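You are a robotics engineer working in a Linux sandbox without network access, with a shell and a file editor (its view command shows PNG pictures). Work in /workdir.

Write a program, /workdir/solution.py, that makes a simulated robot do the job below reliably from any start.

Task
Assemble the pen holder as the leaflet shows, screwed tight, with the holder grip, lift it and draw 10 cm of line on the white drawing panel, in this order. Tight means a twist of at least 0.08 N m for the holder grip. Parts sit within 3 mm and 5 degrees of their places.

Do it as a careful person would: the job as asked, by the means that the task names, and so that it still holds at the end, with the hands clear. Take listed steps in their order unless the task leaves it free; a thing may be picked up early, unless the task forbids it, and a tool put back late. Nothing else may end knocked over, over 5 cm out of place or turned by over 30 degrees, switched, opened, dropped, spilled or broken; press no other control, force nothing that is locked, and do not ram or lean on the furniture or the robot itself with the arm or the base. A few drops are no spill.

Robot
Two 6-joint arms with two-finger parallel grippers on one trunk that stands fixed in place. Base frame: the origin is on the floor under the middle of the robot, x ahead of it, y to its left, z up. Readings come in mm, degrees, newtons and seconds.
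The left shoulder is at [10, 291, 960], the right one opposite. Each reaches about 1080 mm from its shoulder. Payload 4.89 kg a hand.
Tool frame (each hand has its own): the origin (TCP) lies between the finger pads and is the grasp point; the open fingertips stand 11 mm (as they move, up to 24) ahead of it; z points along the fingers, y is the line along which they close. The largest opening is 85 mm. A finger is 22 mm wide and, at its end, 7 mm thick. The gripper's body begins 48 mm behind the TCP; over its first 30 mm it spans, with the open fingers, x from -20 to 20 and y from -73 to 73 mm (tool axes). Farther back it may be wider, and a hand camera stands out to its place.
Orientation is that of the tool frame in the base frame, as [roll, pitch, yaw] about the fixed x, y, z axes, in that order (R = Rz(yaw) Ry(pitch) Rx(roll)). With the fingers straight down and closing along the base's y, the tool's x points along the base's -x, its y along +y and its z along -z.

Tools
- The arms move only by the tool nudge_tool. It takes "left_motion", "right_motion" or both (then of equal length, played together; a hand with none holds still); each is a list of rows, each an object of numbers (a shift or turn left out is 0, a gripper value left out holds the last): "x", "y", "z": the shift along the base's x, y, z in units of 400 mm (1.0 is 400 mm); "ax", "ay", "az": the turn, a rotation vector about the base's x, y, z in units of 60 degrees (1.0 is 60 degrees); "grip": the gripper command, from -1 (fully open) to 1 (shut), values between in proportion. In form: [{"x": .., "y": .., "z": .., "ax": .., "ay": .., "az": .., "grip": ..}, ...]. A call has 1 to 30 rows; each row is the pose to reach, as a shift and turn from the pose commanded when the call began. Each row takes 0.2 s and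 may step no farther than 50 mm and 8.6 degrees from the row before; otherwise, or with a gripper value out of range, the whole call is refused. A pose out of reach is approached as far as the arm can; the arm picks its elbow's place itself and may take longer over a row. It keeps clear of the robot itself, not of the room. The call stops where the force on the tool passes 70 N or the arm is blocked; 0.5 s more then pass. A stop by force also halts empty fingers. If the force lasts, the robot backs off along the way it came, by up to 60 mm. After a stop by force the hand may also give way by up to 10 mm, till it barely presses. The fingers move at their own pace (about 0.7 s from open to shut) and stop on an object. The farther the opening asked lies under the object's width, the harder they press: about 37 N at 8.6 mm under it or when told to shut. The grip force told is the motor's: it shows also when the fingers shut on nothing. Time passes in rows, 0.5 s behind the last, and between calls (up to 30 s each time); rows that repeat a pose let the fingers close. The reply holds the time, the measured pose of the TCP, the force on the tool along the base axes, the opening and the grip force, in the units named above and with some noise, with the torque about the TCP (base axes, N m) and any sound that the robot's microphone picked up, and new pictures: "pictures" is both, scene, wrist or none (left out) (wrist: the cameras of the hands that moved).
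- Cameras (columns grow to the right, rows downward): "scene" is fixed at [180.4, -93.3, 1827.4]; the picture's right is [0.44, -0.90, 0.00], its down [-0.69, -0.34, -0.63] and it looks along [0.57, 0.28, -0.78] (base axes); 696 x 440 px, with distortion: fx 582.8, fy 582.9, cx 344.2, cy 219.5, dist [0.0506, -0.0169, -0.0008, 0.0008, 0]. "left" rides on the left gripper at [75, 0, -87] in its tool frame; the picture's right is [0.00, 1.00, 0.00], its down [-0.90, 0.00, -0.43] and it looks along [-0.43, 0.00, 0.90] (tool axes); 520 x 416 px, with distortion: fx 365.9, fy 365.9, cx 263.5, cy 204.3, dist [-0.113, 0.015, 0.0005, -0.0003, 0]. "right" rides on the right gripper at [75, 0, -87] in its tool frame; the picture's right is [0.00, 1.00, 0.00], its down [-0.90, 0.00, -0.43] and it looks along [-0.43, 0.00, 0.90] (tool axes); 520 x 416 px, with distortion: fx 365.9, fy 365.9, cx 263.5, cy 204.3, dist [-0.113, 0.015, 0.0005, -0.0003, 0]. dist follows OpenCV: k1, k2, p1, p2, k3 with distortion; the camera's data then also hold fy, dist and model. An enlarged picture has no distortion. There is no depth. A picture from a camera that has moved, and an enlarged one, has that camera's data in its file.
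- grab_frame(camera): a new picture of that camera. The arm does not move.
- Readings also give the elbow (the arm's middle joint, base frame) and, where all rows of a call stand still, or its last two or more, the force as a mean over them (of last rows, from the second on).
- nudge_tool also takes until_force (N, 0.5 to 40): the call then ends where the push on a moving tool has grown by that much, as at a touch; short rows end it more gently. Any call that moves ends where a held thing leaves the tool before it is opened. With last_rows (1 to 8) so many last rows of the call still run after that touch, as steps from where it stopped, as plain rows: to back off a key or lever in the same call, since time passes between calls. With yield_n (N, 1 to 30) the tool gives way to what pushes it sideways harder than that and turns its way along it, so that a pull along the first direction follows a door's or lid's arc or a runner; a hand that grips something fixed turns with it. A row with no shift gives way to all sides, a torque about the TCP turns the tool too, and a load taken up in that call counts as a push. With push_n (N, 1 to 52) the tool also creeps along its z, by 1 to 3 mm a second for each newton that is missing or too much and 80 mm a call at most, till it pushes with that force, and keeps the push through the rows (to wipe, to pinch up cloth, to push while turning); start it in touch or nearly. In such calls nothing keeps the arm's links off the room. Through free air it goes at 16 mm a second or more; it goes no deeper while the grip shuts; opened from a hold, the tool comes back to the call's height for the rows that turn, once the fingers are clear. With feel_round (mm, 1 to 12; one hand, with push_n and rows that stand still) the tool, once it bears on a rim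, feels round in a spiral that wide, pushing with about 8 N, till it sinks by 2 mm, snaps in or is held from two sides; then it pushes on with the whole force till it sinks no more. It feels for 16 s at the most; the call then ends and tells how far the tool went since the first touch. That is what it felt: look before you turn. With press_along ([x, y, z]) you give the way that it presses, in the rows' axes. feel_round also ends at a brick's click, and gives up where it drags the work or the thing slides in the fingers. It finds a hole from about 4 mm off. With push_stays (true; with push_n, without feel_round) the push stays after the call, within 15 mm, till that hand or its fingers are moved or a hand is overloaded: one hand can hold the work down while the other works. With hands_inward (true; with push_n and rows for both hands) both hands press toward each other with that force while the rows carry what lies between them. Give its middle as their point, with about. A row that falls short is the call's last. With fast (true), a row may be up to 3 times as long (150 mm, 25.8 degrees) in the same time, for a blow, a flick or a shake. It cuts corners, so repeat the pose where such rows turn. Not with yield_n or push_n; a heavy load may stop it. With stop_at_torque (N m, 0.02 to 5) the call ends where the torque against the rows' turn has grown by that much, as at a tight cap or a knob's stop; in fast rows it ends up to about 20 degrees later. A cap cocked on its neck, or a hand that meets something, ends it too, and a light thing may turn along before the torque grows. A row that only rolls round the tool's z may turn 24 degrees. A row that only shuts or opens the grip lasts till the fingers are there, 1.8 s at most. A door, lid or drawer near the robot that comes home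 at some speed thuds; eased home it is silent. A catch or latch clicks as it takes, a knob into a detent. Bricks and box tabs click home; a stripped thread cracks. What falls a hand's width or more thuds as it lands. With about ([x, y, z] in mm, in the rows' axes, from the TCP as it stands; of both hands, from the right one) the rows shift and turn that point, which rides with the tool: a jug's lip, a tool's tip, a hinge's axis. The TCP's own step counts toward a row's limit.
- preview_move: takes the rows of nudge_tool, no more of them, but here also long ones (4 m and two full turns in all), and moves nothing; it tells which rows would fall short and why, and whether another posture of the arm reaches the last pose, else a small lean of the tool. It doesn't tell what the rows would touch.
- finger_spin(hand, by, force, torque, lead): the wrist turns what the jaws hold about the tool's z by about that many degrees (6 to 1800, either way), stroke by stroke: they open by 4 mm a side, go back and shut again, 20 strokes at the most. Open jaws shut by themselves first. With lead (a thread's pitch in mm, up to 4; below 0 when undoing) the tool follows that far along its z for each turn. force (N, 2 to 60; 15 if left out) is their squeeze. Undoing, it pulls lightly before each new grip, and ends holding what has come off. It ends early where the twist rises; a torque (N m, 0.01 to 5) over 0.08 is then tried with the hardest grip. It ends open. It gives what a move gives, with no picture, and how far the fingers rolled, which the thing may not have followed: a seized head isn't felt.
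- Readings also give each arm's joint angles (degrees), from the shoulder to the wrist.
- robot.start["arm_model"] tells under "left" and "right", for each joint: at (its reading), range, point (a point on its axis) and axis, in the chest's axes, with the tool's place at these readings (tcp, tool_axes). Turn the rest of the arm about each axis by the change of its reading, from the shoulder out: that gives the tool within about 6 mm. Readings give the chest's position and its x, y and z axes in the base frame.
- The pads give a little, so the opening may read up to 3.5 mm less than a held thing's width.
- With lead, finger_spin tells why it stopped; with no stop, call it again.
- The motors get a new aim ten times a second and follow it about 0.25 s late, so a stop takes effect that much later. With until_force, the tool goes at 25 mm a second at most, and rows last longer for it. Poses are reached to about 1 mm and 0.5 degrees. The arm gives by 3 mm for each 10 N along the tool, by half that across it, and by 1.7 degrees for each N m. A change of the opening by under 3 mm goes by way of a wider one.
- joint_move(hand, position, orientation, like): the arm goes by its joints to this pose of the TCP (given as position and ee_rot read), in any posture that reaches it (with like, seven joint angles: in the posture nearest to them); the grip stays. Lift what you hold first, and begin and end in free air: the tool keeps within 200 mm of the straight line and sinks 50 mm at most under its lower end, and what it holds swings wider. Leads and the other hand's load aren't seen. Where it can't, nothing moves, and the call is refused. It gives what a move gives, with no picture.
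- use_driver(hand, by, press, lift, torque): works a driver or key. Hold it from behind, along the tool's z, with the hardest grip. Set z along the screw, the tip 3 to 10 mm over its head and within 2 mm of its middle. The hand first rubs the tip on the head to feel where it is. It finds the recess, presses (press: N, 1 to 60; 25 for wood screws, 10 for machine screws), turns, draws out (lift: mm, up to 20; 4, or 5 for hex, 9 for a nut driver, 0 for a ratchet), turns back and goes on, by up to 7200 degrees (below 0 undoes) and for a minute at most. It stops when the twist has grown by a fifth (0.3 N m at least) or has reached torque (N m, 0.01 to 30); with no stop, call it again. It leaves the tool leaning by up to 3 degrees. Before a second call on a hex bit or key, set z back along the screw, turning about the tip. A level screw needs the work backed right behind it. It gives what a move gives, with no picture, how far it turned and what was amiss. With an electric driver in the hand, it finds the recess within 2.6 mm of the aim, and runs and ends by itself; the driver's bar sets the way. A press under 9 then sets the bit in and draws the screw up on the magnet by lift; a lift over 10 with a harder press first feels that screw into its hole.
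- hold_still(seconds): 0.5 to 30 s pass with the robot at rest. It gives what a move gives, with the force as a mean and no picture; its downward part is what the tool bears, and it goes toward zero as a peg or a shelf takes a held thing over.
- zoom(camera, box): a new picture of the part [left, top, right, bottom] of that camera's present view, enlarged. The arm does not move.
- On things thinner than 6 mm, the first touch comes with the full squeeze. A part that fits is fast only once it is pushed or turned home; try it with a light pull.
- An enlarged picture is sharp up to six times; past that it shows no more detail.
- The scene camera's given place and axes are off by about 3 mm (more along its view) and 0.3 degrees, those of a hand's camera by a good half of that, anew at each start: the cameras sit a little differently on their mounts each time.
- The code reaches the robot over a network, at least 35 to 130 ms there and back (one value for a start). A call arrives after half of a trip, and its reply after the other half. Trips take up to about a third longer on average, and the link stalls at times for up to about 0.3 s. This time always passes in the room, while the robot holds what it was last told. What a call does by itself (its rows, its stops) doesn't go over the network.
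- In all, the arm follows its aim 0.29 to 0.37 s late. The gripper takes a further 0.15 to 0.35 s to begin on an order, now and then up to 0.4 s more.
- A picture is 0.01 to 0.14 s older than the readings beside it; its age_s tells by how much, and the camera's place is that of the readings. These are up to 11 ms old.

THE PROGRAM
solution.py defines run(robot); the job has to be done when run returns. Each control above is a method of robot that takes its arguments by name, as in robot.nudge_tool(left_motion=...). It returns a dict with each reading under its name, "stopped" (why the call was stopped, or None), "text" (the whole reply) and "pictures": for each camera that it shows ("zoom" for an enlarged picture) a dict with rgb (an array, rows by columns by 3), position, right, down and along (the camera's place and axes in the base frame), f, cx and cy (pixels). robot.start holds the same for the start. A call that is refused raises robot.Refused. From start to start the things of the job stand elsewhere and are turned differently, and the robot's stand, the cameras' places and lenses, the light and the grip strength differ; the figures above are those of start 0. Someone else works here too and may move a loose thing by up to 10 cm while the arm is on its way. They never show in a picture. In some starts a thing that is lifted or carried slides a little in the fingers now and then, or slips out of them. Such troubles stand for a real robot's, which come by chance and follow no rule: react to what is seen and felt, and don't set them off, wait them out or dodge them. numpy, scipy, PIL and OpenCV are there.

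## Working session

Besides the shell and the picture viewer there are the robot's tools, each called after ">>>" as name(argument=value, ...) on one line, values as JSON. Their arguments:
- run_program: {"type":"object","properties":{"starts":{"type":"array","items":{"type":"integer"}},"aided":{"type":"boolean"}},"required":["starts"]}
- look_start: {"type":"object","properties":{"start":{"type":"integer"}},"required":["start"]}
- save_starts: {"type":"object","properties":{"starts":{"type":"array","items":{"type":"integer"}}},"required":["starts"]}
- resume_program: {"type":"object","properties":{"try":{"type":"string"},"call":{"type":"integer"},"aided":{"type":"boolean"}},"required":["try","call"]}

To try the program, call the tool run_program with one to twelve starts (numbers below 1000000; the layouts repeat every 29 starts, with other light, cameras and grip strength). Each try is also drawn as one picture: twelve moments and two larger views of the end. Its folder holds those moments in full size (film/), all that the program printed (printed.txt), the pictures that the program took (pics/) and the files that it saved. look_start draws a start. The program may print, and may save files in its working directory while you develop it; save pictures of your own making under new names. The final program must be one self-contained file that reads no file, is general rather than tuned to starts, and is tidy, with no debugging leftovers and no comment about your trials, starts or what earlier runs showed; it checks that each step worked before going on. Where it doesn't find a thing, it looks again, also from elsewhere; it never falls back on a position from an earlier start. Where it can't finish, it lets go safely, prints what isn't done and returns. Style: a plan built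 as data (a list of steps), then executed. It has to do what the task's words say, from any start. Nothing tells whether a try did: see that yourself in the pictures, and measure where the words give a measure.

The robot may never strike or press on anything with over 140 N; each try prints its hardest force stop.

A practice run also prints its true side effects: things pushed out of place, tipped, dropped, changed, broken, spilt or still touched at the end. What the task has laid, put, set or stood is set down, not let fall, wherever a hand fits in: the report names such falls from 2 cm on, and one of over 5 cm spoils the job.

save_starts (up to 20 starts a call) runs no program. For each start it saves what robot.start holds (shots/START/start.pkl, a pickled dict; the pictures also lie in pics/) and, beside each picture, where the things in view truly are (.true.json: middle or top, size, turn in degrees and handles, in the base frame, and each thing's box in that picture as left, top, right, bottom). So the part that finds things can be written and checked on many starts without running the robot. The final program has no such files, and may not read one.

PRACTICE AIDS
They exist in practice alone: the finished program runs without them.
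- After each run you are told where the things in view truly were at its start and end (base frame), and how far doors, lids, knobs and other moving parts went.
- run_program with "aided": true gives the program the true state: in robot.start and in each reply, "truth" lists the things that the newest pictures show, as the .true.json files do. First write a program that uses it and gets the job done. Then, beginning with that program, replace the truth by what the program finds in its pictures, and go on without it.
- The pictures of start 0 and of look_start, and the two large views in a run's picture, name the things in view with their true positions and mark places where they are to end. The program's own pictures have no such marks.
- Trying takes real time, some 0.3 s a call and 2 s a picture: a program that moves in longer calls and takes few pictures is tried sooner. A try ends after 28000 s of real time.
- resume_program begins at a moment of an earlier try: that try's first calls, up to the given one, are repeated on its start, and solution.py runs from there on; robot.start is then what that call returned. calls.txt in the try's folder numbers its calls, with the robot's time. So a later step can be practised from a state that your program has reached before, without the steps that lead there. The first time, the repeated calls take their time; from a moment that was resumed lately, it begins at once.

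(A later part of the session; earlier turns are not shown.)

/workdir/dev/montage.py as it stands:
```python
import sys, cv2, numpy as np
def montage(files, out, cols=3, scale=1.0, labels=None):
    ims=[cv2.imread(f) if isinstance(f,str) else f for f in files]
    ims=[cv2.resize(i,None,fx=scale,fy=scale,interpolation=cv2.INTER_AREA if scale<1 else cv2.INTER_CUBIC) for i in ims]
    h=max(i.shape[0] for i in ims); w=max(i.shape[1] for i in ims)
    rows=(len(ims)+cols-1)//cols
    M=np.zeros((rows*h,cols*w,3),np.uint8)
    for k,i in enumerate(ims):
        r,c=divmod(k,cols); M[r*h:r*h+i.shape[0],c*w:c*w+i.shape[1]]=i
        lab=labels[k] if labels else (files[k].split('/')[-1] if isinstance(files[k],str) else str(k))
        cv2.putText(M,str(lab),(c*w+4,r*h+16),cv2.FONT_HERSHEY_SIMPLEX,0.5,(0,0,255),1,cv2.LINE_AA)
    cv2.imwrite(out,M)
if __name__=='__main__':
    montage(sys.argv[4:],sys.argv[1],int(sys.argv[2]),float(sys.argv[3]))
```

>>> run_program(starts=[1,5,16,27,0,2,3,4,6,8,9,10], aided=true)

```text
start 1: the program ran to its end; ended at 537 s after 284 calls; force stops 0; side effects: none; picture: runs/021_start1/film.png
truly, at the start (base frame, mm): felt refill middle [868.0, -164.0, 955.0], turned -90.0 degrees; spacer middle [868.0, -228.0, 910.0], turned -90.0 degrees; brass weight middle [787.0, -146.0, 914.0], turned 144.0 degrees; holder grip middle [804.0, -228.0, 914.0], turned -90.0 degrees; white drawing panel middle [848.0, 217.0, 884.0], turned -90.0 degrees; ruler middle [722.0, -428.0, 882.0], turned -88.0 degrees; pen cap middle [780.0, -323.0, 893.0], turned -70.0 degrees
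truly, at the end (base frame, mm): felt refill middle [790.0, -20.0, 951.0], turned -100.0 degrees; brass weight middle [790.0, -20.0, 1029.0], turned 159.0 degrees; holder grip middle [790.0, -20.0, 1039.0], turned 40.0 degrees; white drawing panel middle [848.0, 217.0, 884.0], turned -90.0 degrees; holder barrel middle [790.0, -20.0, 975.0], turned -89.0 degrees
truly, parts that move: wavy front clamp lever turns from 0 (shut) to 90 (open) degrees: -0 at the start, -0 to -0 on the way, -0 at the end; wavy rear clamp lever turns from 0 (shut) to 90 (open) degrees: -0 at the start, -0 to -0 on the way, -0 at the end; spiral front clamp lever turns from 0 (shut) to 90 (open) degrees: -0 at the start, -0 to -0 on the way, -0 at the end; wand switch slides from 0 (shut) to 8 (open) mm: 0 at the start, 0 to 0 on the way, 0 at the end; light knob turns from 0 (shut) to 90 (open) degrees: 90 at the start, 90 to 90 on the way, 90 at the end; main switch turns from 0 (shut) to 90 (open) degrees: 90 at the start, 90 to 90 on the way, 90 at the end
The line measures 125 mm.
All done.

start 5: the program ran to its end; ended at 496 s after 244 calls; force stops 0; side effects: none; picture: runs/021_start5/film.png
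truly, at the start (base frame, mm): felt refill middle [893.0, -133.0, 955.0], turned -97.0 degrees; spacer middle [886.0, -197.0, 910.0], turned -97.0 degrees; brass weight middle [895.0, -159.0, 914.0], turned -95.0 degrees; holder grip middle [822.0, -189.0, 914.0], turned -97.0 degrees; white drawing panel middle [848.0, 268.0, 884.0], turned -90.0 degrees
truly, at the end (base frame, mm): felt refill middle [790.0, 30.0, 951.0], turned -78.0 degrees; brass weight middle [790.0, 30.0, 1029.0], turned -101.0 degrees; holder grip middle [790.0, 30.0, 1039.0], turned -48.0 degrees; white drawing panel middle [848.0, 268.0, 884.0], turned -90.0 degrees
truly, parts that move: wavy front clamp lever turns from 0 (shut) to 90 (open) degrees: -0 at the start, -0 to -0 on the way, -0 at the end; wavy rear clamp lever turns from 0 (shut) to 90 (open) degrees: -0 at the start, -0 to -0 on the way, -0 at the end; main switch turns from 0 (shut) to 90 (open) degrees: 90 at the start, 90 to 90 on the way, 90 at the end; wand switch slides from 0 (shut) to 8 (open) mm: 0 at the start, 0 to 0 on the way, 0 at the end; light knob turns from 0 (shut) to 90 (open) degrees: 90 at the start, 90 to 90 on the way, 90 at the end; spiral front clamp lever turns from 0 (shut) to 90 (open) degrees: -0 at the start, -0 to -0 on the way, -0 at the end
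The line measures 124 mm.
All done.

start 16: the program ran to its end; ended at 666 s after 330 calls; force stops 0; side effects: none; picture: runs/021_start16/film.png
truly, at the start (base frame, mm): felt refill middle [789.0, 2.0, 955.0], turned -74.0 degrees; spacer middle [679.0, -12.0, 886.0], turned -27.0 degrees; brass weight middle [820.0, -27.0, 914.0], turned 83.0 degrees; holder grip middle [745.0, -76.0, 914.0], turned -74.0 degrees; white drawing panel middle [898.0, 367.0, 884.0], turned -90.0 degrees
truly, at the end (base frame, mm): felt refill middle [840.0, 130.0, 951.0], turned -56.0 degrees; holder grip middle [840.0, 130.0, 1039.0], turned 45.0 degrees; white drawing panel middle [898.0, 367.0, 884.0], turned -90.0 degrees
truly, parts that move: wavy front clamp lever turns from 0 (shut) to 90 (open) degrees: -0 at the start, -0 to -0 on the way, -0 at the end; main switch turns from 0 (shut) to 90 (open) degrees: 90 at the start, 90 to 90 on the way, 90 at the end; wavy rear clamp lever turns from 0 (shut) to 90 (open) degrees: -0 at the start, -0 to -0 on the way, -0 at the end; light knob turns from 0 (shut) to 90 (open) degrees: 90 at the start, 90 to 90 on the way, 90 at the end; wand switch slides from 0 (shut) to 8 (open) mm: 0 at the start, 0 to 0 on the way, 0 at the end; emergency stop slides from 0 (shut) to 8 (open) mm: 0 at the start, 0 to 0 on the way, 0 at the end; spiral front clamp lever turns from 0 (shut) to 90 (open) degrees: -0 at the start, -0 to -0 on the way, -0 at the end
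Mishap: the left arm was stopped on its way: None.
The line measures 123 mm.
All done.

start 27: the program ran to its end; ended at 641 s after 340 calls; force stops 0; side effects: none; picture: runs/021_start27/film.png
truly, at the start (base frame, mm): felt refill middle [759.0, -16.0, 955.0], turned -76.0 degrees; spacer middle [774.0, -78.0, 910.0], turned -76.0 degrees; brass weight middle [697.0, -59.0, 908.0], turned 13.0 degrees; holder grip middle [712.0, -94.0, 914.0], turned -76.0 degrees; white drawing panel middle [798.0, 368.0, 884.0], turned -90.0 degrees; holder barrel middle [740.0, 130.0, 975.0], turned -90.0 degrees; ruler middle [672.0, -278.0, 882.0], turned -88.0 degrees; pen cap middle [730.0, -173.0, 893.0], turned -70.0 degrees; pen holder parts board middle [735.0, -55.0, 912.0], turned -76.0 degrees
truly, at the end (base frame, mm): felt refill middle [740.0, 130.0, 951.0], turned -78.0 degrees; holder grip middle [740.0, 130.0, 1039.0], turned 50.0 degrees; white drawing panel middle [798.0, 368.0, 884.0], turned -90.0 degrees; holder barrel middle [740.0, 130.0, 975.0], turned -90.0 degrees
truly, parts that move: wavy front clamp lever turns from 0 (shut) to 90 (open) degrees: -0 at the start, -0 to -0 on the way, -0 at the end; wand switch slides from 0 (shut) to 8 (open) mm: 0 at the start, 0 to 0 on the way, 0 at the end; emergency stop slides from 0 (shut) to 8 (open) mm: 0 at the start, 0 to 0 on the way, 0 at the end; wavy rear clamp lever turns from 0 (shut) to 90 (open) degrees: -0 at the start, -0 to -0 on the way, -0 at the end; spiral front clamp lever turns from 0 (shut) to 90 (open) degrees: -0 at the start, -0 to -0 on the way, -0 at the end
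Mishap: the spacer does not go onto the barrel.
The line measures 125 mm.
All done.

start 0: the program ran to its end; ended at 494 s after 244 calls; force stops 0; side effects: none; picture: runs/021_start0/film.png
truly, at the start (base frame, mm): felt refill middle [784.0, 6.0, 955.0], turned -89.0 degrees; spacer middle [727.0, -12.0, 910.0], turned 21.0 degrees; brass weight middle [700.0, -20.0, 914.0], turned -95.0 degrees; holder grip middle [721.0, -59.0, 914.0], turned -89.0 degrees; white drawing panel middle [848.0, 418.0, 884.0], turned -90.0 degrees
truly, at the end (base frame, mm): felt refill middle [790.0, 180.0, 951.0], turned -57.0 degrees; spacer middle [790.0, 180.0, 1009.0], turned 16.0 degrees; brass weight middle [790.0, 180.0, 1029.0], turned 13.0 degrees; holder grip middle [790.0, 180.0, 1039.0], turned -41.0 degrees; white drawing panel middle [848.0, 418.0, 884.0], turned -90.0 degrees; holder barrel middle [790.0, 180.0, 975.0], turned -91.0 degrees
truly, parts that move: wavy front clamp lever turns from 0 (shut) to 90 (open) degrees: -0 at the start, -0 to -0 on the way, -0 at the end; main switch turns from 0 (shut) to 90 (open) degrees: 90 at the start, 90 to 90 on the way, 90 at the end; wand switch slides from 0 (shut) to 8 (open) mm: 0 at the start, 0 to 0 on the way, 0 at the end; light knob turns from 0 (shut) to 90 (open) degrees: 90 at the start, 90 to 90 on the way, 90 at the end; emergency stop slides from 0 (shut) to 8 (open) mm: 0 at the start, 0 to 0 on the way, 0 at the end; wavy rear clamp lever turns from 0 (shut) to 90 (open) degrees: -0 at the start, -0 to -0 on the way, -0 at the end; spiral front clamp lever turns from 0 (shut) to 90 (open) degrees: -0 at the start, -0 to -0 on the way, -0 at the end; spiral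 rear clamp lever turns from 0 (shut) to 90 (open) degrees: -0 at the start, -0 to -0 on the way, -0 at the end
The line measures 125 mm.
All done.

start 2: the program ran to its end; ended at 474 s after 220 calls; force stops 0; side effects: none; picture: runs/021_start2/film.png
truly, at the start (base frame, mm): felt refill middle [745.0, -142.0, 955.0], turned -100.0 degrees; spacer middle [734.0, -205.0, 910.0], turned -100.0 degrees; brass weight middle [666.0, -159.0, 914.0], turned 173.0 degrees; holder grip middle [671.0, -194.0, 914.0], turned -100.0 degrees; white drawing panel middle [798.0, 268.0, 884.0], turned -90.0 degrees; ruler middle [672.0, -378.0, 882.0], turned -88.0 degrees; pen cap middle [730.0, -273.0, 893.0], turned -70.0 degrees
truly, at the end (base frame, mm): holder grip middle [740.0, 30.0, 1039.0], turned 44.0 degrees; white drawing panel middle [798.0, 268.0, 884.0], turned -90.0 degrees; holder barrel middle [740.0, 30.0, 975.0], turned -90.0 degrees; pen holder parts board middle [708.0, -168.0, 912.0], turned -100.0 degrees
truly, parts that move: wavy front clamp lever turns from 0 (shut) to 90 (open) degrees: -0 at the start, -0 to -0 on the way, -0 at the end; wavy rear clamp lever turns from 0 (shut) to 90 (open) degrees: -0 at the start, -0 to -0 on the way, -0 at the end; main switch turns from 0 (shut) to 90 (open) degrees: 90 at the start, 90 to 90 on the way, 90 at the end; wand switch slides from 0 (shut) to 8 (open) mm: 0 at the start, 0 to 0 on the way, 0 at the end; light knob turns from 0 (shut) to 90 (open) degrees: 90 at the start, 90 to 90 on the way, 90 at the end; emergency stop slides from 0 (shut) to 8 (open) mm: 0 at the start, 0 to 0 on the way, 0 at the end; spiral front clamp lever turns from 0 (shut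) to 90 (open) degrees: -0 at the start, -0 to -0 on the way, -0 at the end
The line measures 125 mm.
All done.

start 3: the program ran to its end; ended at 570 s after 305 calls; force stops 0; side effects: none; picture: runs/021_start3/film.png
truly, at the start (base frame, mm): felt refill middle [874.0, -100.0, 955.0], turned -128.0 degrees; spacer middle [834.0, -150.0, 910.0], turned -128.0 degrees; brass weight middle [819.0, -23.0, 914.0], turned 0.0 degrees; holder grip middle [758.0, -108.0, 914.0], turned -103.0 degrees; white drawing panel middle [898.0, 318.0, 884.0], turned -90.0 degrees
truly, at the end (base frame, mm): felt refill middle [840.0, 80.0, 951.0], turned -123.0 degrees; brass weight middle [840.0, 80.0, 1029.0], turned 5.0 degrees; holder grip middle [840.0, 80.0, 1039.0], turned -42.0 degrees; white drawing panel middle [898.0, 318.0, 884.0], turned -90.0 degrees
truly, parts that move: wavy front clamp lever turns from 0 (shut) to 90 (open) degrees: -0 at the start, -0 to -0 on the way, -0 at the end; wavy rear clamp lever turns from 0 (shut) to 90 (open) degrees: -0 at the start, -0 to -0 on the way, -0 at the end; wand switch slides from 0 (shut) to 8 (open) mm: 0 at the start, 0 to 0 on the way, 0 at the end; reset button slides from 0 (shut) to 4 (open) mm: -0 at the start, -0 to -0 on the way, -0 at the end; light knob turns from 0 (shut) to 90 (open) degrees: 90 at the start, 90 to 90 on the way, 90 at the end; main switch turns from 0 (shut) to 90 (open) degrees: 90 at the start, 90 to 90 on the way, 90 at the end; emergency stop slides from 0 (shut) to 8 (open) mm: 0 at the start, 0 to 0 on the way, 0 at the end; spiral front clamp lever turns from 0 (shut) to 90 (open) degrees: -0 at the start, -0 to -0 on the way, -0 at the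 end
The line measures 123 mm.
All done.

start 4: the program ran to its end; ended at 518 s after 259 calls; force stops 0; side effects: ph barrel tipped; picture: runs/021_start4/film.png
truly, at the start (base frame, mm): felt refill middle [807.0, -165.0, 955.0], turned -113.0 degrees; spacer middle [782.0, -224.0, 910.0], turned -113.0 degrees; brass weight middle [751.0, -170.0, 914.0], turned 169.0 degrees; holder grip middle [723.0, -200.0, 914.0], turned -113.0 degrees; white drawing panel middle [798.0, 218.0, 884.0], turned -90.0 degrees; ruler middle [672.0, -428.0, 882.0], turned -88.0 degrees; circle stencil middle [742.0, -455.0, 881.0], turned -78.0 degrees; pen cap middle [730.0, -323.0, 893.0], turned -70.0 degrees; wand switch middle [818.0, -477.0, 903.0], slid to 0.0 (shut 0.0, open 8.0); loop wand middle [818.0, -443.0, 890.0], turned 90.0 degrees
truly, at the end (base frame, mm): felt refill middle [785.0, 107.0, 899.0], turned -75.0 degrees; brass weight middle [860.0, 126.0, 897.0], turned 104.0 degrees; holder grip middle [867.0, 127.0, 898.0], turned 13.0 degrees; white drawing panel middle [798.0, 218.0, 884.0], turned -90.0 degrees
truly, parts that move: wand switch slides from 0 (shut) to 8 (open) mm: 0 at the start, 0 to 0 on the way, 0 at the end; wavy front clamp lever turns from 0 (shut) to 90 (open) degrees: -0 at the start, -0 to -0 on the way, -0 at the end; wavy rear clamp lever turns from 0 (shut) to 90 (open) degrees: -0 at the start, -0 to -0 on the way, -0 at the end; spiral front clamp lever turns from 0 (shut) to 90 (open) degrees: -0 at the start, -0 to -0 on the way, -0 at the end; light knob turns from 0 (shut) to 90 (open) degrees: 90 at the start, 90 to 90 on the way, 90 at the end; main switch turns from 0 (shut)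 to 90 (open) degrees: 90 at the start, 90 to 90 on the way, 90 at the end
Mishap: the holder has slipped out of the fingers.
Mishap: the holder is no longer where it was seen.
Mishap: the left arm was stopped on its way: None.
Mishap: the left arm was stopped on its way: None.
Mishap: the left arm was stopped on its way: None.
Mishap: the left arm was stopped on its way: None.
Stopped: 6 attempts failed. Not done: lift the holder and draw the line; leave the holder in its stand; take the hands away.

start 6: the program ran to its end; ended at 466 s after 237 calls; force stops 0; side effects: none; picture: runs/021_start6/film.png
truly, at the start (base frame, mm): felt refill middle [649.0, -83.0, 955.0], turned -87.0 degrees; spacer middle [652.0, -146.0, 910.0], turned -87.0 degrees; brass weight middle [646.0, -110.0, 914.0], turned -56.0 degrees; holder grip middle [588.0, -150.0, 914.0], turned -87.0 degrees; white drawing panel middle [748.0, 267.0, 884.0], turned -90.0 degrees; holder barrel middle [690.0, 30.0, 975.0], turned -90.0 degrees; assembly stand middle [690.0, 30.0, 917.0], turned -90.0 degrees; pen holder parts board middle [618.0, -116.0, 912.0], turned -87.0 degrees
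truly, at the end (base frame, mm): felt refill middle [690.0, 30.0, 951.0], turned -80.0 degrees; spacer middle [690.0, 30.0, 1009.0], turned -79.0 degrees; brass weight middle [690.0, 30.0, 1029.0], turned -90.0 degrees; holder grip middle [690.0, 30.0, 1039.0], turned -136.0 degrees; white drawing panel middle [748.0, 267.0, 884.0], turned -90.0 degrees; holder barrel middle [690.0, 30.0, 975.0], turned -91.0 degrees; pen holder parts board middle [618.0, -116.0, 912.0], turned -87.0 degrees; pen cap middle [680.0, -273.0, 893.0], turned -70.0 degrees
truly, parts that move: wavy front clamp lever turns from 0 (shut) to 90 (open) degrees: -0 at the start, -0 to -0 on the way, -0 at the end; wavy rear clamp lever turns from 0 (shut) to 90 (open) degrees: -0 at the start, -0 to -0 on the way, -0 at the end; emergency stop slides from 0 (shut) to 8 (open) mm: 0 at the start, 0 to 0 on the way, 0 at the end; spiral front clamp lever turns from 0 (shut) to 90 (open) degrees: -0 at the start, -0 to -0 on the way, -0 at the end
The line measures 125 mm.
All done.

start 8: the program ran to its end; ended at 480 s after 250 calls; force stops 0; side effects: none; picture: runs/021_start8/film.png
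truly, at the start (base frame, mm): felt refill middle [745.0, -79.0, 955.0], turned -103.0 degrees; spacer middle [730.0, -142.0, 910.0], turned -103.0 degrees; brass weight middle [720.0, -107.0, 914.0], turned -89.0 degrees; holder grip middle [668.0, -127.0, 914.0], turned -103.0 degrees; white drawing panel middle [848.0, 317.0, 884.0], turned -90.0 degrees
truly, at the end (base frame, mm): felt refill middle [790.0, 80.0, 951.0], turned -100.0 degrees; holder grip middle [790.0, 80.0, 1039.0], turned -135.0 degrees; white drawing panel middle [848.0, 317.0, 884.0], turned -90.0 degrees; pen holder parts board middle [706.0, -103.0, 912.0], turned -103.0 degrees; holder barrel middle [790.0, 80.0, 975.0], turned -89.0 degrees
truly, parts that move: wavy front clamp lever turns from 0 (shut) to 90 (open) degrees: -0 at the start, -0 to -0 on the way, -0 at the end; wavy rear clamp lever turns from 0 (shut) to 90 (open) degrees: -0 at the start, -0 to -0 on the way, -0 at the end; main switch turns from 0 (shut) to 90 (open) degrees: 90 at the start, 90 to 90 on the way, 90 at the end; light knob turns from 0 (shut) to 90 (open) degrees: 90 at the start, 90 to 90 on the way, 90 at the end; wand switch slides from 0 (shut) to 8 (open) mm: 0 at the start, 0 to 0 on the way, 0 at the end; emergency stop slides from 0 (shut) to 8 (open) mm: 0 at the start, 0 to 0 on the way, 0 at the end; spiral front clamp lever turns from 0 (shut) to 90 (open) degrees: -0 at the start, -0 to -0 on the way, -0 at the end
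The line measures 124 mm.
All done.

start 9: the program ran to its end; ended at 440 s after 224 calls; force stops 0; side effects: none; picture: runs/021_start9/film.png
truly, at the start (base frame, mm): felt refill middle [707.0, -47.0, 955.0], turned -121.0 degrees; spacer middle [674.0, -102.0, 910.0], turned -121.0 degrees; brass weight middle [647.0, 9.0, 914.0], turned -167.0 degrees; holder grip middle [619.0, -69.0, 914.0], turned -121.0 degrees; white drawing panel middle [798.0, 368.0, 884.0], turned -90.0 degrees; pen holder parts board middle [663.0, -58.0, 912.0], turned -121.0 degrees; ruler middle [672.0, -278.0, 882.0], turned -88.0 degrees; pen cap middle [730.0, -173.0, 893.0], turned -70.0 degrees
truly, at the end (base frame, mm): felt refill middle [740.0, 130.0, 951.0], turned -124.0 degrees; brass weight middle [740.0, 129.0, 1029.0], turned -166.0 degrees; holder grip middle [740.0, 130.0, 1039.0], turned -131.0 degrees; white drawing panel middle [798.0, 368.0, 884.0], turned -90.0 degrees; holder barrel middle [740.0, 130.0, 975.0], turned -90.0 degrees; pen holder parts board middle [663.0, -58.0, 912.0], turned -121.0 degrees; ruler middle [672.0, -278.0, 882.0], turned -88.0 degrees
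truly, parts that move: wavy front clamp lever turns from 0 (shut) to 90 (open) degrees: -0 at the start, -0 to -0 on the way, -0 at the end; main switch turns from 0 (shut) to 90 (open) degrees: 90 at the start, 90 to 90 on the way, 90 at the end; light knob turns from 0 (shut) to 90 (open) degrees: 90 at the start, 90 to 90 on the way, 90 at the end; wand switch slides from 0 (shut) to 8 (open) mm: 0 at the start, 0 to 0 on the way, 0 at the end; emergency stop slides from 0 (shut) to 8 (open) mm: 0 at the start, 0 to 0 on the way, 0 at the end; wavy rear clamp lever turns from 0 (shut) to 90 (open) degrees: -0 at the start, -0 to -0 on the way, -0 at the end; spiral front clamp lever turns from 0 (shut) to 90 (open) degrees: -0 at the start, -0 to -0 on the way, -0 at the end
The line measures 124 mm.
All done.

start 10: the program ran to its end; ended at 551 s after 310 calls; force stops 0; side effects: none; picture: runs/021_start10/film.png
truly, at the start (base frame, mm): felt refill middle [790.0, -138.0, 955.0], turned -91.0 degrees; spacer middle [789.0, -202.0, 910.0], turned -91.0 degrees; brass weight middle [794.0, -169.0, 914.0], turned -122.0 degrees; holder grip middle [706.0, -212.0, 914.0], turned -64.0 degrees; white drawing panel middle [898.0, 218.0, 884.0], turned -90.0 degrees; reset button middle [459.0, -360.0, 785.0], slid to -0.0 (shut 0.0, open 4.0)
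truly, at the end (base frame, mm): felt refill middle [840.0, -20.0, 951.0], turned -79.0 degrees; brass weight middle [840.0, -20.0, 1029.0], turned -147.0 degrees; holder grip middle [840.0, -20.0, 1039.0], turned -53.0 degrees; white drawing panel middle [898.0, 218.0, 884.0], turned -90.0 degrees
truly, parts that move: reset button slides from 0 (shut) to 4 (open) mm: -0 at the start, -0 to -0 on the way, -0 at the end; wavy front clamp lever turns from 0 (shut) to 90 (open) degrees: -0 at the start, -0 to -0 on the way, -0 at the end; wavy rear clamp lever turns from 0 (shut) to 90 (open) degrees: -0 at the start, -0 to -0 on the way, -0 at the end; spiral front clamp lever turns from 0 (shut) to 90 (open) degrees: -0 at the start, -0 to -0 on the way, -0 at the end; light knob turns from 0 (shut) to 90 (open) degrees: 90 at the start, 90 to 90 on the way, 90 at the end; main switch turns from 0 (shut) to 90 (open) degrees: 90 at the start, 90 to 90 on the way, 90 at the end; wand switch slides from 0 (shut) to 8 (open) mm: 0 at the start, 0 to 0 on the way, 0 at the end; emergency stop slides from 0 (shut) to 8 (open) mm: 0 at the start, 0 to 0 on the way, 0 at the end
The line measures 124 mm.
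All done.
```

```bash
cd /workdir; python3 dev/sum.py 021; echo; grep -n -A40 "slipped" runs/021_start4/log.txt | cut -c1-250 | head -70
```

```text
021_start0 t 484 calibrate 0.64 sight_mou 0.61 pick_up 0.65 sight_pan 0.64 
     228   follow right stopped in row 5 (right h short by [0.66, 0.86, -1.85] F [-0.1, -0.2, 0.9] T [-0.02, 0.03, 0.03] w 25.1 {'until_force': 5} | 396 tighten from 59.78 to 44.78 True rest 0.0 T [0.01, 0.03, 0.36]
     447   follow left stopped in row 18 (left h short by [-0.99, 0.37, -9.77] F [0.0, 0.1, 0.4] T [0.0, 0.01, -0.03] w 25.0 {'until_force': 2}
021_start1 t 527 calibrate 0.65 sight_mou 0.77 pick_up 0.68 sight_pan 0.89 
     219   follow right stopped in row 5 (right h short by [-0.13, 0.31, -1.29] F [-0.9, 0.9, 0.9] T [0.04, 0.01, -0.04] w 24.9 {'until_force': 5} | 429 tighten from -43.63 to -55.63 True rest 0.0 T [0.12, 0.09, 0.31]
     482   follow left stopped in row 18 (left h short by [0.06, 0.52, -9.52] F [-0.9, -0.9, -0.3] T [0.02, 0.03, 0.0] w 25.2 {'until_force': 2}
021_start2 t 464 calibrate 0.65 sight_mou 0.74 pick_up 0.67 sight_pan 0.81 
     182 hold weight err 3.5
     234   follow right stopped in row 5 (right h short by [0.02, -0.42, -1.3] F [-0.1, -0.3, 0.1] T [0.06, 0.0, 0.0] w 24.7 {'until_force': 5} | 375 tighten from 53.16 to 39.66 True rest 0.0 T [0.0, 0.0, 0.38]
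     427   follow left stopped in row 17 (left h short by [0.76, -0.04, -10.28] F [-0.1, 0.4, 0.4] T [-0.01, 0.02, 0.02] w 24.9 {'until_force': 2}
021_start3 t 560 calibrate 0.64 sight_mou 0.76 pick_up 0.67 sight_pan 0.88 
     75   follow right stopped in row 9 (right h short by [0.94, 0.26, -59.29] F [0.5, 0.1, 1.5] T [0.0, -0.03, -0.02] w 12.1 {'until_force': 5}
     84   follow right stopped in row 10 (right  short by [-0.12, -1.11, -58.2] F [0.0, -0.2, 0.8] T [-0.01, -0.02, 0.0] w 12.1 {'until_force': 5}
     238   follow right stopped in row 5 (right h short by [0.34, 0.8, -1.5] F [-0.1, -0.1, 0.0] T [-0.01, -0.06, 0.0] w 24.9 {'until_force': 5} | 452 tighten from -40.6 to -45.1 True rest -0.05 T [0.06, -0.03, 0.16]
     500   follow left stopped in row 18 (left h short by [0.4, 0.82, -9.68] F [0.3, 0.1, 0.4] T [0.04, 0.01, -0.01] w 24.6 {'until_force': 2}
     522   follow left stopped in row 12 (left h short by [-0.19, -1.73, -22.45] F [-0.3, -0.3, -1.8] T [0.01, 0.0, 0.01] w 24.6 {'until_force': 7}
     540   follow left None short by [1.4, -0.5, 21.0] F [3.0, -0.2, 5.6] T [-0.05, -0.32, 0.05] w 24.6 {'push_n': 8, 'feel_round': 2.5, 'press_along': [0,
021_start4 t 511 calibrate 0.62 sight_mou 0.77 pick_up 0.48 sight_pan 0.60  | 368 tighten from -38.42 to -53.42 True rest 0.0 T [-0.02, 0.04, 0.33]
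     !410 RAISE the holder has slipped out of the fingers
     !460 RAISE the holder is no longer where it was seen
     471   follow left None short by [19.13, -10.24, -33.29] F [-0.5, 0.1, 0.9] T [-0.02, 0.01, 0.04] w 85.4 {}
     !471 RAISE the left arm was stopped on its way: None
     484   follow left None short by [17.23, -10.34, -27.89] F [-0.8, -0.9, 0.7] T [-0.03, -0.02, 0.0] w 85.4 {}
     !484 RAISE the left arm was stopped on its way: None
     497   follow left None short by [19.43, -9.54, -33.69] F [0.1, -1.4, 0.4] T [-0.01, 0.02, 0.01] w 85.4 {}
     !497 RAISE the left arm was stopped on its way: None
     511   follow left None short by [17.23, -9.94, -31.19] F [-0.1, -0.2, 0.6] T [-0.01, 0.02, -0.03] w 85.4 {}
     !511 RAISE the left arm was stopped on its way: None
     !511 RAISE 6 attempts failed
021_start5 t 486 calibrate 0.68 sight_mou 0.75 pick_up 0.55 sight_pan 0.89 
     206   follow right stopped in row 5 (right h short by [-0.09, 0.03, -1.97] F [-0.1, 0.1, 0.4] T [0.01, -0.03, -0.02] w 24.7 {'until_force': 5} | 398 tighten from -37.16 to -52.16 True rest -0.02 T [-0.03, -0.05, 0.1
     448   follow left stopped in row 18 (left h short by [-0.51, -0.2, -9.67] F [-1.0, 1.3, 0.6] T [0.0, -0.02, 0.02] w 25.3 {'until_force': 2}
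021_start6 t 457 calibrate 0.65 sight_mou 0.72 pick_up 0.57 sight_pan 0.87 
     204   follow right stopped in row 5 (right h short by [-0.24, -0.37, -1.99] F [0.8, -0.1, -0.1] T [-0.02, -0.01, -0.01] w 24.6 {'until_force': 5} | 351 tighten from 57.25 to 42.25 True rest 0.01 T [-0.03, 0.02, 0.32]
     399   follow left stopped in row 19 (left h short by [0.15, -0.53, -9.11] F [0.2, -0.4, 0.4] T [0.01, -0.03, -0.04] w 25.0 {'until_force': 2}
     422   follow left stopped in row 13 (left h short by [-1.29, 1.21, -20.62] F [-0.2, 0.5, -0.8] T [-0.01, 0.03, 0.0] w 24.8 {'until_force': 7}
     440   follow left None short by [-0.1, -0.7, 21.3] F [-3.4, -1.1, 7.8] T [-0.06, 0.28, 0.08] w 24.8 {'push_n': 8, 'feel_round': 2.5, 'press_along': [0
021_start8 t 470 calibrate 0.63 sight_mou 0.68 pick_up 0.62 sight_pan 0.83 
     223   follow right stopped in row 5 (right h short by [0.76, 0.17, -6.02] F [-0.3, -0.2, 1.5] T [0.03, 0.0, 0.01] w 24.7 {'until_force': 5}
     227   follow right stopped in row 5 (right h short by [-0.29, -0.03, -2.33] F [1.2, 0.7, 0.4] T [0.02, -0.01, -0.03] w 24.7 {'until_force': 5} | 383 tighten from 55.51 to 40.51 True rest -0.02 T [0.0, 0.04, 0.32]
     435   follow left stopped in row 20 (left h short by [-0.62, 0.03, -8.75] F [-0.3, 0.1, 1.2] T [-0.01, 0.02, 0.01] w 24.7 {'until_force': 2}
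021_start9 t 431 calibrate 0.66 sight_mou 0.75 pick_up 0.60 sight_pan 0.87 
     197   follow right stopped in row 5 (right h short by [-0.04, 0.18, -0.81] F [-0.7, 0.9, 0.0] T [0.02, 0.04, 0.04] w 25.3 {'until_force': 5} | 344 tighten from 59.38 to 45.88 True rest 0.0 T [0.01, 0.01, 0.21]
     397   follow left stopped in row 18 (left h short by [0.06, 0.54, -10.29] F [1.4, -0.4, 0.6] T [0.02, -0.03, 0.0] w 24.9 {'until_force': 2}
021_start10 t 541 calibrate 0.65 sight_mou 0.77 pick_up 0.66 sight_pan 0.86 
     210   follow right stopped in row 5 (right h short by [-0.07, 0.22, -6.98] F [0.1, 0.2, 1.5] T [0.01, 0.03, 0.03] w 24.7 {'until_force': 5}
     215   follow right stopped in row 5 (right h short by [0.16, -0.63, -7.56] F [0.6, 0.5, 0.8] T [-0.01, 0.01, 0.03] w 24.7 {'until_force': 5}
     224   follow right stopped in row 5 (right h short by [-0.55, -0.58, -6.22] F [0.1, 0.2, 0.4] T [0.02, 0.0, 0.01] w 24.7 {'until_force': 5}
     231   follow right stopped in row 5 (right h short by [-0.1, -1.36, -7.33] F [-0.5, 0.5, 1.1] T [-0.02, -0.03, 0.02] w 24.7 {'until_force': 5} | 448 tighten from -42.45 to -57.45 True rest -0.01 T [0.08, 0.03, 0.29]
     497   follow left stopped in row 19 (left h short by [0.07, 0.68, -9.8] F [-0.6, 1.1, 1.1] T [0.01, -0.02, 0.01] w 25.1 {'until_force': 2}
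021_start16 t 656 calibrate 0.65 sight_mou 0.74 pick_up 0.60 sight_pan 0.89 
     150 set down
     191   follow left None short by [181.19, 21.7, -127.38] F [0.1, -0.2, -0.3] T [0.01, 0.04, 0.01] w 85.2 {}
     !191 RAISE the left arm was stopped on its way: None
     207 set down
     364   follow right stopped in row 5 (right h short by [0.37, -0.16, -2.12] F [1.4, -0.3, 1.0] T [-0.04, -0.02, 0.0] w 24.9 {'until_force': 5} | 565 tighten from -34.39 to -49.39 True rest 0.02 T [-0.03, 0.03, 0.24]
     615   follow left stopped in row 19 (left h short by [0.3, -0.38, -8.74] F [0.0, 0.4, 0.5] T [0.01, -0.04, -0.01] w 24.6 {'until_force': 2}
021_start27 t 632 calibrate 0.63 sight_mou 0.74 pick_up 0.55 sight_pan 0.83 
     120 located spacer err 3.1
     143 hold spacer err 2.2
     145 hold spacer err 2.6
     150   follow right stopped in row 4 (right h short by [0.35, 0.06, -7.58] F [-0.5, 0.5, 1.8] T [-0.02, -0.02, 0.01] w 11.7 {'until_force': 5}
     159   follow right stopped in row 4 (right h short by [-0.04, 0.63, -7.89] F [0.2, 0.1, 2.0] T [-0.01, -0.02, 0.02] w 11.7 {'until_force': 5}
     161 hold spacer err 2.6
     172   follow right stopped in row 3 (right h short by [-0.71, -0.34, -8.43] F [-0.2, 0.4, 0.7] T [0.02, 0.01, -0.02] w 11.7 {'until_force': 5}
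     181   follow right stopped in row 4 (right h short by [0.48, 0.24, -9.29] F [0.3, 0.3, 2.4] T [0.01, 0.0, 0.0] w 11.7 {'until_force': 5}
     186   follow right stopped in row 4 (right h short by [-0.87, -0.76, -9.14] F [-0.3, 0.0, -0.2] T [0.03, 0.02, -0.01] w 11.7 {'until_force': 5}
     193   follow right stopped in row 4 (right h short by [-0.14, 1.13, -8.11] F [0.4, -0.6, 1.2] T [0.01, -0.03, 0.0] w 11.7 {'until_force': 5}
     202   follow right stopped in row 4 (right h short by [0.22, -0.15, -9.24] F [0.0, 0.0, 0.2] T [-0.01, -0.03, 0.02] w 11.7 {'until_force': 5}
     206   follow right stopped in row 4 (right h short by [0.98, -0.36, -9.33] F [-0.7, 0.7, 1.5] T [0.0, 0.02, -0.02] w 11.7 {'until_force': 5}
     !207 RAISE the spacer does not go onto the barrel
     218   follow right stopped in row 9 (right h short by [-0.08, 0.49, -1.3] F [-0.1, 0.0, 1.3] T [-0.03, 0.01, 0.02] w 11.7 {'until_force': 4}
     223 set down
     389   follow right stopped in row 5 (right h short by [-1.0, -0.4, -1.51] F [-0.3, 0.5, 0.1] T [0.02, 0.01, 0.0] w 25.3 {'until_force': 5} | 540 tighten from 60.88 to 45.88 True rest 0.0 T [-0.04, 0.02, 0.23]
     592   follow left stopped in row 18 (left h short by [-0.03, -0.26, -10.31] F [0.2, 0.2, 0.1] T [0.0, -0.02, 0.0] w 25.4 {'until_force': 2}

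147:410 RAISE the holder has slipped out of the fingers
148-419   fit sight_panel e 0.81 c 0.78 moved [-0.32, 0.34, 0.0] tilt 0.0
149-419 lane [[739.07, 137.42, 885.2], [739.0, 262.42, 885.2]]
150-431   fit sight_on_barrel e 0.06 c 0.04 moved [0.03, -0.22, 0.88] tilt 2.87
151-431 seated holder None true ([805.0, 112.0, 899.0], 91)
152-444 find_part holder [([806.0, 112.0, 898.0], 90, 0.56, 0.86), ([806.0, 112.0, 898.0], 90, 0.56, 0.86), ([836.0, 120.0, 898.0], 90, 0.31, 0.43)]
153-444   fit confirm e 0.59 c 0.9 moved [0.16, -0.25, -0.15] tilt 90.0
154-449   fit confirm e 0.61 c 0.87 moved [0.71, -0.43, 0.03] tilt 90.0
155-449 located holder [806.32, 111.89, 897.62] axis [0.97, 0.24, 0.0] true ([805.0, 112.0, 899.0], 91)
156-449 grasp holder left cost 1000.0
157-452 grasp holder left cost 1000.0
158-454 grasp holder left cost 46.38 at [859.25, 125.25, 913.2] z [0.48, 0.12, -0.87] tilt 120.0 False heading None margin 81.37 open 34.0
159-454 grasp holder right cost 44.76 at [858.56, 125.08, 911.9] z [0.69, 0.17, -0.71] tilt 135.0 False heading None margin 59.14 open 34.0
160-460   fit pick_up e 0.48 c 0.75 moved [-0.17, 0.96, 0.0] tilt 90.0
161-460 RAISE the holder is no longer where it was seen
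162-465   fit sight_panel e 0.75 c 0.79 moved [0.14, 0.15, 0.0] tilt 0.0
163-465 lane [[739.04, 162.73, 885.2], [739.3, 287.73, 885.2]]
164-471   follow left False None short by [19.13, -10.24, -33.29] F [-0.5, 0.1, 0.9] T [-0.02, 0.01, 0.04] w 85.4 {}
165-471 RAISE the left arm was stopped on its way: None
166-478   fit sight_panel e 0.72 c 0.8 moved [-0.26, -0.23, 0.0] tilt 0.0
167-478 lane [[738.54, 137.63, 885.2], [739.07, 262.63, 885.2]]
168-484   follow left False None short by [17.23, -10.34, -27.89] F [-0.8, -0.9, 0.7] T [-0.03, -0.02, 0.0] w 85.4 {}
169-484 RAISE the left arm was stopped on its way: None
170-491   fit sight_panel e 0.62 c 0.79 moved [0.39, -0.31, 0.0] tilt 0.0
171-491 lane [[739.22, 137.12, 885.2], [739.33, 262.12, 885.2]]
172-497   follow left False None short by [19.43, -9.54, -33.69] F [0.1, -1.4, 0.4] T [-0.01, 0.02, 0.01] w 85.4 {}
173-497 RAISE the left arm was stopped on its way: None
174-504   fit sight_panel e 0.6 c 0.8 moved [-0.52, 0.19, 0.0] tilt 0.0
175-504 lane [[738.68, 137.32, 885.2], [738.83, 262.32, 885.2]]
176-511   follow left False None short by [17.23, -9.94, -31.19] F [-0.1, -0.2, 0.6] T [-0.01, 0.02, -0.03] w 85.4 {}
177-511 RAISE the left arm was stopped on its way: None
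178-511 RAISE 6 attempts failed
```

```bash
cd /workdir; grep -n "" runs/021_start4/calls.txt | sed -n '205,250p' | cut -c1-200; grep -v "fit sight_mouth\|^[0-9]* board\|find_part" runs/021_start16/log.txt | sed -n 15,60p | cut -c1-230
```

```text
205:205 369.7 s nudge_tool
206:206 370.9 s nudge_tool
207:207 372.2 s nudge_tool
208:208 373.5 s nudge_tool
209:209 376.0 s nudge_tool
210:210 381.9 s nudge_tool
211:211 381.9 s zoom
212:212 382.0 s zoom
213:213 388.3 s nudge_tool
214:214 388.3 s zoom
215:215 394.3 s nudge_tool
216:216 398.5 s nudge_tool
217:217 398.6 s zoom
218:218 400.4 s nudge_tool
219:219 401.4 s nudge_tool
220:220 402.5 s nudge_tool
221:221 404.8 s nudge_tool
222:222 406.1 s nudge_tool
223:223 407.5 s nudge_tool
224:224 409.9 s nudge_tool
225:225 411.1 s nudge_tool
226:226 412.4 s nudge_tool
227:227 414.3 s nudge_tool
228:228 419.0 s nudge_tool
229:229 419.1 s zoom
230:230 425.1 s nudge_tool
231:231 431.0 s nudge_tool
232:232 431.0 s zoom
233:233 431.1 s zoom
234:234 438.1 s nudge_tool
235:235 441.8 s nudge_tool
236:236 441.9 s zoom
237:237 443.8 s nudge_tool
238:238 443.8 s zoom
239:239 445.9 s zoom
240:240 449.0 s nudge_tool
241:241 449.0 s zoom
242:242 451.6 s nudge_tool
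243:243 454.5 s nudge_tool
244:244 459.5 s nudge_tool
245:245 459.6 s zoom
246:246 464.8 s nudge_tool
247:247 464.9 s zoom
248:248 471.3 s nudge_tool
249:249 477.6 s nudge_tool
250:250 477.6 s zoom
62   fit sight_hold e 0.67 c 0.73 moved [-0.57, 0.52, 1.02] tilt 0.35
62   fit sight_hold e 0.67 c 0.73 moved [-0.61, 0.54, 0.96] tilt 0.34
62 hold refill foot [808.48, 97.23, 1049.5] centre [808.7, 97.0, 1099.5] tilt 0.35 true ([809.0, 97.0, 1100.0], 0)
70   settled [0.83, -0.12, 0.29]
75   follow right True None short by [-0.17, -0.55, -0.34] F [0.2, 0.0, 0.8] T [-0.03, -0.04, 0.04] w 11.8 {'until_force': 5}
82   sunk refill [[50.0, 45.0, 57.0], [57.0, 54.0, 65.0]] 255.0
82 seated refill (np.float64(0.0), np.float64(0.0), np.float64(0.0)) true ([840.0, 130.0, 951.0], 0)
86   fit confirm e 0.7 c 0.91 moved [0.0, -0.14, -0.01] tilt 90.0
103   fit confirm e 0.76 c 0.91 moved [0.26, -0.16, 0.03] tilt 90.0
103 located spacer [678.77, -12.15, 884.98] axis [0.47, 0.88, 0.0] true ([679.0, -12.0, 886.0], 90)
103 grasp spacer right cost 1000.0
108 grasp spacer right cost 1000.0
115 grasp spacer right cost 69.83 at [678.77, -12.15, 904.53] z [0.0, 0.0, -1.0] tilt 90.0 True heading None margin 110.84 open 28.17
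115 grasp spacer left cost 69.83 at [678.77, -12.15, 904.53] z [0.0, 0.0, -1.0] tilt 90.0 False heading None margin 118.99 open 28.17
129   fit pick_up e 0.6 c 0.89 moved [0.03, -0.45, 0.0] tilt 90.0
134   settled [-0.61, -0.2, -0.43]
136   follow left True None short by [0.61, 0.4, -0.52] F [-0.2, -0.5, -0.1] T [0.01, 0.01, 0.01] w 27.9 {'until_force': 6}
138   grip 0 18.2
145   follow left True None short by [0.12, -0.15, -0.47] F [0.3, -0.7, -0.3] T [-0.02, -0.04, 0.03] w 18.2 {'until_force': 4}
150 set down {'refill': [840.0, 130.0, 1036.0], 'spacer': [624.0, 90.0, 885.0]}
161   fit confirm e 0.76 c 0.91 moved [0.03, -0.05, -0.0] tilt 90.0
174   fit confirm e 0.71 c 0.91 moved [0.36, 0.23, 0.11] tilt 90.0
174 located spacer [625.46, 89.95, 884.94] axis [-0.05, 1.0, 0.0] true ([625.0, 90.0, 886.0], 90)
174 grasp spacer right cost 47.42 at [624.79, 104.22, 906.47] z [0.01, -0.26, -0.97] tilt 75.0 True heading 55.19 margin 73.1 open 21.0
180   fit pick_up e 0.78 c 0.91 moved [0.07, -0.51, 0.0] tilt 90.0
184   settled [0.22, -0.59, 0.43]
187   follow right True None short by [0.08, 0.09, -0.05] F [0.0, -0.6, 0.8] T [-0.01, -0.01, 0.01] w 21.4 {'until_force': 6}
188   grip 0 11.4
191   follow left False None short by [181.19, 21.7, -127.38] F [0.1, -0.2, -0.3] T [0.01, 0.04, 0.01] w 85.2 {}
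191 RAISE the left arm was stopped on its way: None
202   follow right True None short by [0.72, -0.44, -0.53] F [0.3, 0.0, 0.3] T [-0.03, -0.01, 0.01] w 11.4 {'until_force': 4}
207 set down {'refill': [840.0, 130.0, 1036.0], 'spacer': [624.0, 90.0, 885.0]}
217   sunk refill [[54.0, 50.0, 62.0], [62.0, 57.0, 70.0]] 255.0
217 seated spacer None true ([623.0, 89.0, 886.0], 90)
225   fit confirm e 0.78 c 0.91 moved [0.09, -0.26, -0.01] tilt 90.0
237   fit confirm e 0.76 c 0.91 moved [-0.11, -0.43, -0.16] tilt 90.0
237 located spacer [622.8, 89.34, 885.42] axis [0.71, 0.7, 0.0] true ([623.0, 89.0, 886.0], 90)
237 grasp spacer right cost 45.41 at [610.83, 77.55, 905.72] z [0.5, 0.5, -0.71] tilt 45.0 True heading 45.19 margin 53.48 open 21.0
245   fit pick_up e 0.8 c 0.89 moved [0.76, 0.74, 0.0] tilt 90.0
251   settled [0.12, -0.2, -0.22]
253   follow right True None short by [0.4, 0.4, -0.38] F [-0.3, 0.8, 0.7] T [0.0, 0.0, 0.0] w 21.2 {'until_force': 6}
254   grip 0 11.5
266 mouth True [840.15, 130.11, 1035.79]
266   fit sight_hold e 0.68 c 0.93 moved [-0.07, -0.21, -0.29] tilt 0.95
266   fit sight_hold e 0.63 c 0.93 moved [1.91, 2.04, -0.23] tilt 11.37
266 hold spacer foot [816.61, 106.98, 1046.8] centre [816.48, 106.96, 1054.8] tilt 0.95 true ([817.0, 107.0, 1055.0], 177)
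```

View /workdir/runs/021_start4/film.png

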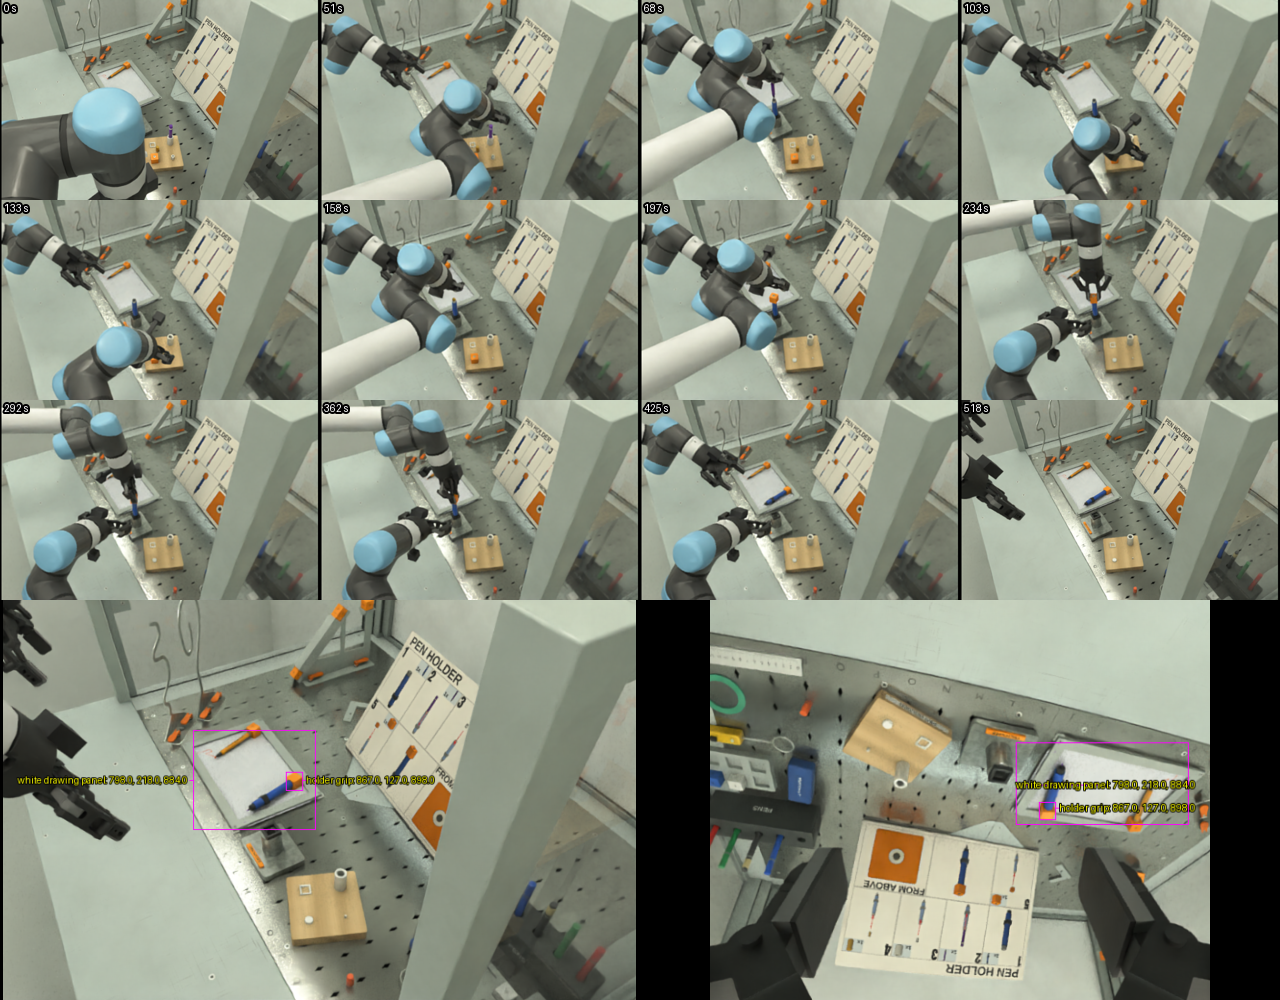

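```bash
cd /workdir; grep -v "fit sight_mouth\|^[0-9]* board" runs/021_start27/log.txt | sed -n 18,50p | cut -c1-230; ls runs/021_start27/ | grep ov_ | sed -n 4,16p | tr '\n' ' '; cd runs/021_start27; python3 ../../dev/montage.py /tmp/m.png 2 0.8 ov_05* ov_06* ov_07* ov_08* ov_09* ov_10*
```

```text
72 mouth True [739.56, 129.95, 1035.57]
72   fit sight_hold e 0.7 c 0.84 moved [-0.44, -2.75, -0.88] tilt 1.78
72   fit sight_hold e 0.7 c 0.84 moved [-0.51, -2.66, -0.91] tilt 1.75
72 hold refill foot [717.84, 102.99, 1046.21] centre [718.22, 104.5, 1096.19] tilt 1.78 true ([719.0, 104.0, 1096.0], 2)
79   settled [0.38, -0.02, 0.07]
85   follow right True None short by [-0.25, 0.78, 0.17] F [0.9, -0.1, 0.8] T [0.03, -0.01, 0.02] w 12.0 {'until_force': 5}
91   sunk refill [[41.0, 41.0, 52.0], [47.0, 46.0, 58.0]] 239.0
91 seated refill (np.float64(0.0), np.float64(0.0), np.float64(0.0)) true ([740.0, 130.0, 951.0], 0)
104 find_part grip [([711.0, -93.0, 915.0], 0, 0.74, 0.88), ([711.0, -93.0, 915.0], 0, 0.74, 0.88), ([711.0, -93.0, 915.0], 0, 0.74, 0.88)]
104 find_part weight [([697.0, -59.0, 908.0], 90, 0.6, 0.88), ([697.0, -59.0, 908.0], 90, 0.6, 0.88)]
104 find_part spacer [([774.0, -77.0, 913.0], 10, 0.67, 0.75), ([634.0, -140.0, 885.0], 100, 0.44, 0.94), ([634.0, -27.0, 885.0], 90, 0.36, 0.95), ([634.0, -32.0, 885.0], 90, 0.32, 0.95)]
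104   fit confirm e 0.87 c 0.81 moved [-0.03, -0.06, -0.05] tilt 9.97
120   fit confirm e 0.71 c 0.69 moved [-1.46, -1.23, -0.56] tilt 9.97
120 located spacer [773.47, -76.64, 912.7] axis [-0.13, -0.11, 0.98] true ([774.0, -78.0, 910.0], 0)
120 grasp spacer right cost 17.82 at [770.25, -69.1, 935.27] z [0.13, -0.32, -0.94] tilt 25.0 True heading 48.99 margin 67.52 open 21.0
125   fit pick_up e 0.81 c 0.77 moved [0.96, 0.0, 0.0] tilt 9.97
130   settled [0.14, -0.44, -0.57]
132   follow right True None short by [-0.94, 0.02, 0.22] F [-0.1, 0.8, 0.9] T [-0.03, 0.0, -0.02] w 20.5 {'until_force': 6}
133   grip 0 11.7
143 mouth True [739.51, 130.39, 1036.05]
143   fit sight_hold e 0.61 c 0.92 moved [-0.47, 0.1, -2.57] tilt 5.24
143   fit sight_hold e 0.6 c 0.92 moved [1.93, 2.5, -2.62] tilt 6.99
143 hold spacer foot [718.37, 107.18, 1045.49] centre [718.87, 107.71, 1053.45] tilt 5.24 true ([721.0, 108.0, 1054.0], 14)
145 mouth True [739.48, 130.09, 1035.21]
145   fit sight_hold e 0.63 c 0.91 moved [-0.05, 0.04, -0.9] tilt 0.04
145   fit sight_hold e 0.61 c 0.92 moved [0.32, 0.34, -1.06] tilt 2.11
145 hold spacer foot [718.62, 108.38, 1047.1] centre [718.63, 108.39, 1055.1] tilt 0.04 true ([721.0, 108.0, 1056.0], 17)
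148   settled [-0.26, -0.28, 0.0]
150   follow right False stopped in row 4 (right hand): the force on the tool changed by as much as was asked; the commanded pose now lies on the row's line, as far along as the tool got short by [0.35, 0.06, -7.58] F [-0.5, 0.5, 
157   settled [-0.31, 0.45, 0.1]
159   follow right False stopped in row 4 (right hand): the force on the tool changed by as much as was asked; the commanded pose now lies on the row's line, as far along as the tool got short by [-0.04, 0.63, -7.89] F [0.2, 0.1, 
161 mouth True [739.6, 130.01, 1035.32]
161   fit sight_hold e 0.58 c 0.92 moved [-0.26, -0.26, 0.13] tilt 1.64
ov_04_hold.jpg ov_05_confirm.jpg ov_06_confirm.jpg ov_07_pick_up.jpg ov_08_hold.jpg ov_09_hold.jpg ov_10_hold.jpg ov_11_hold.jpg ov_12_hold.jpg ov_13_confirm.jpg ov_14_confirm.jpg ov_15_pick_up.jpg ov_16_hold.jpg 
```

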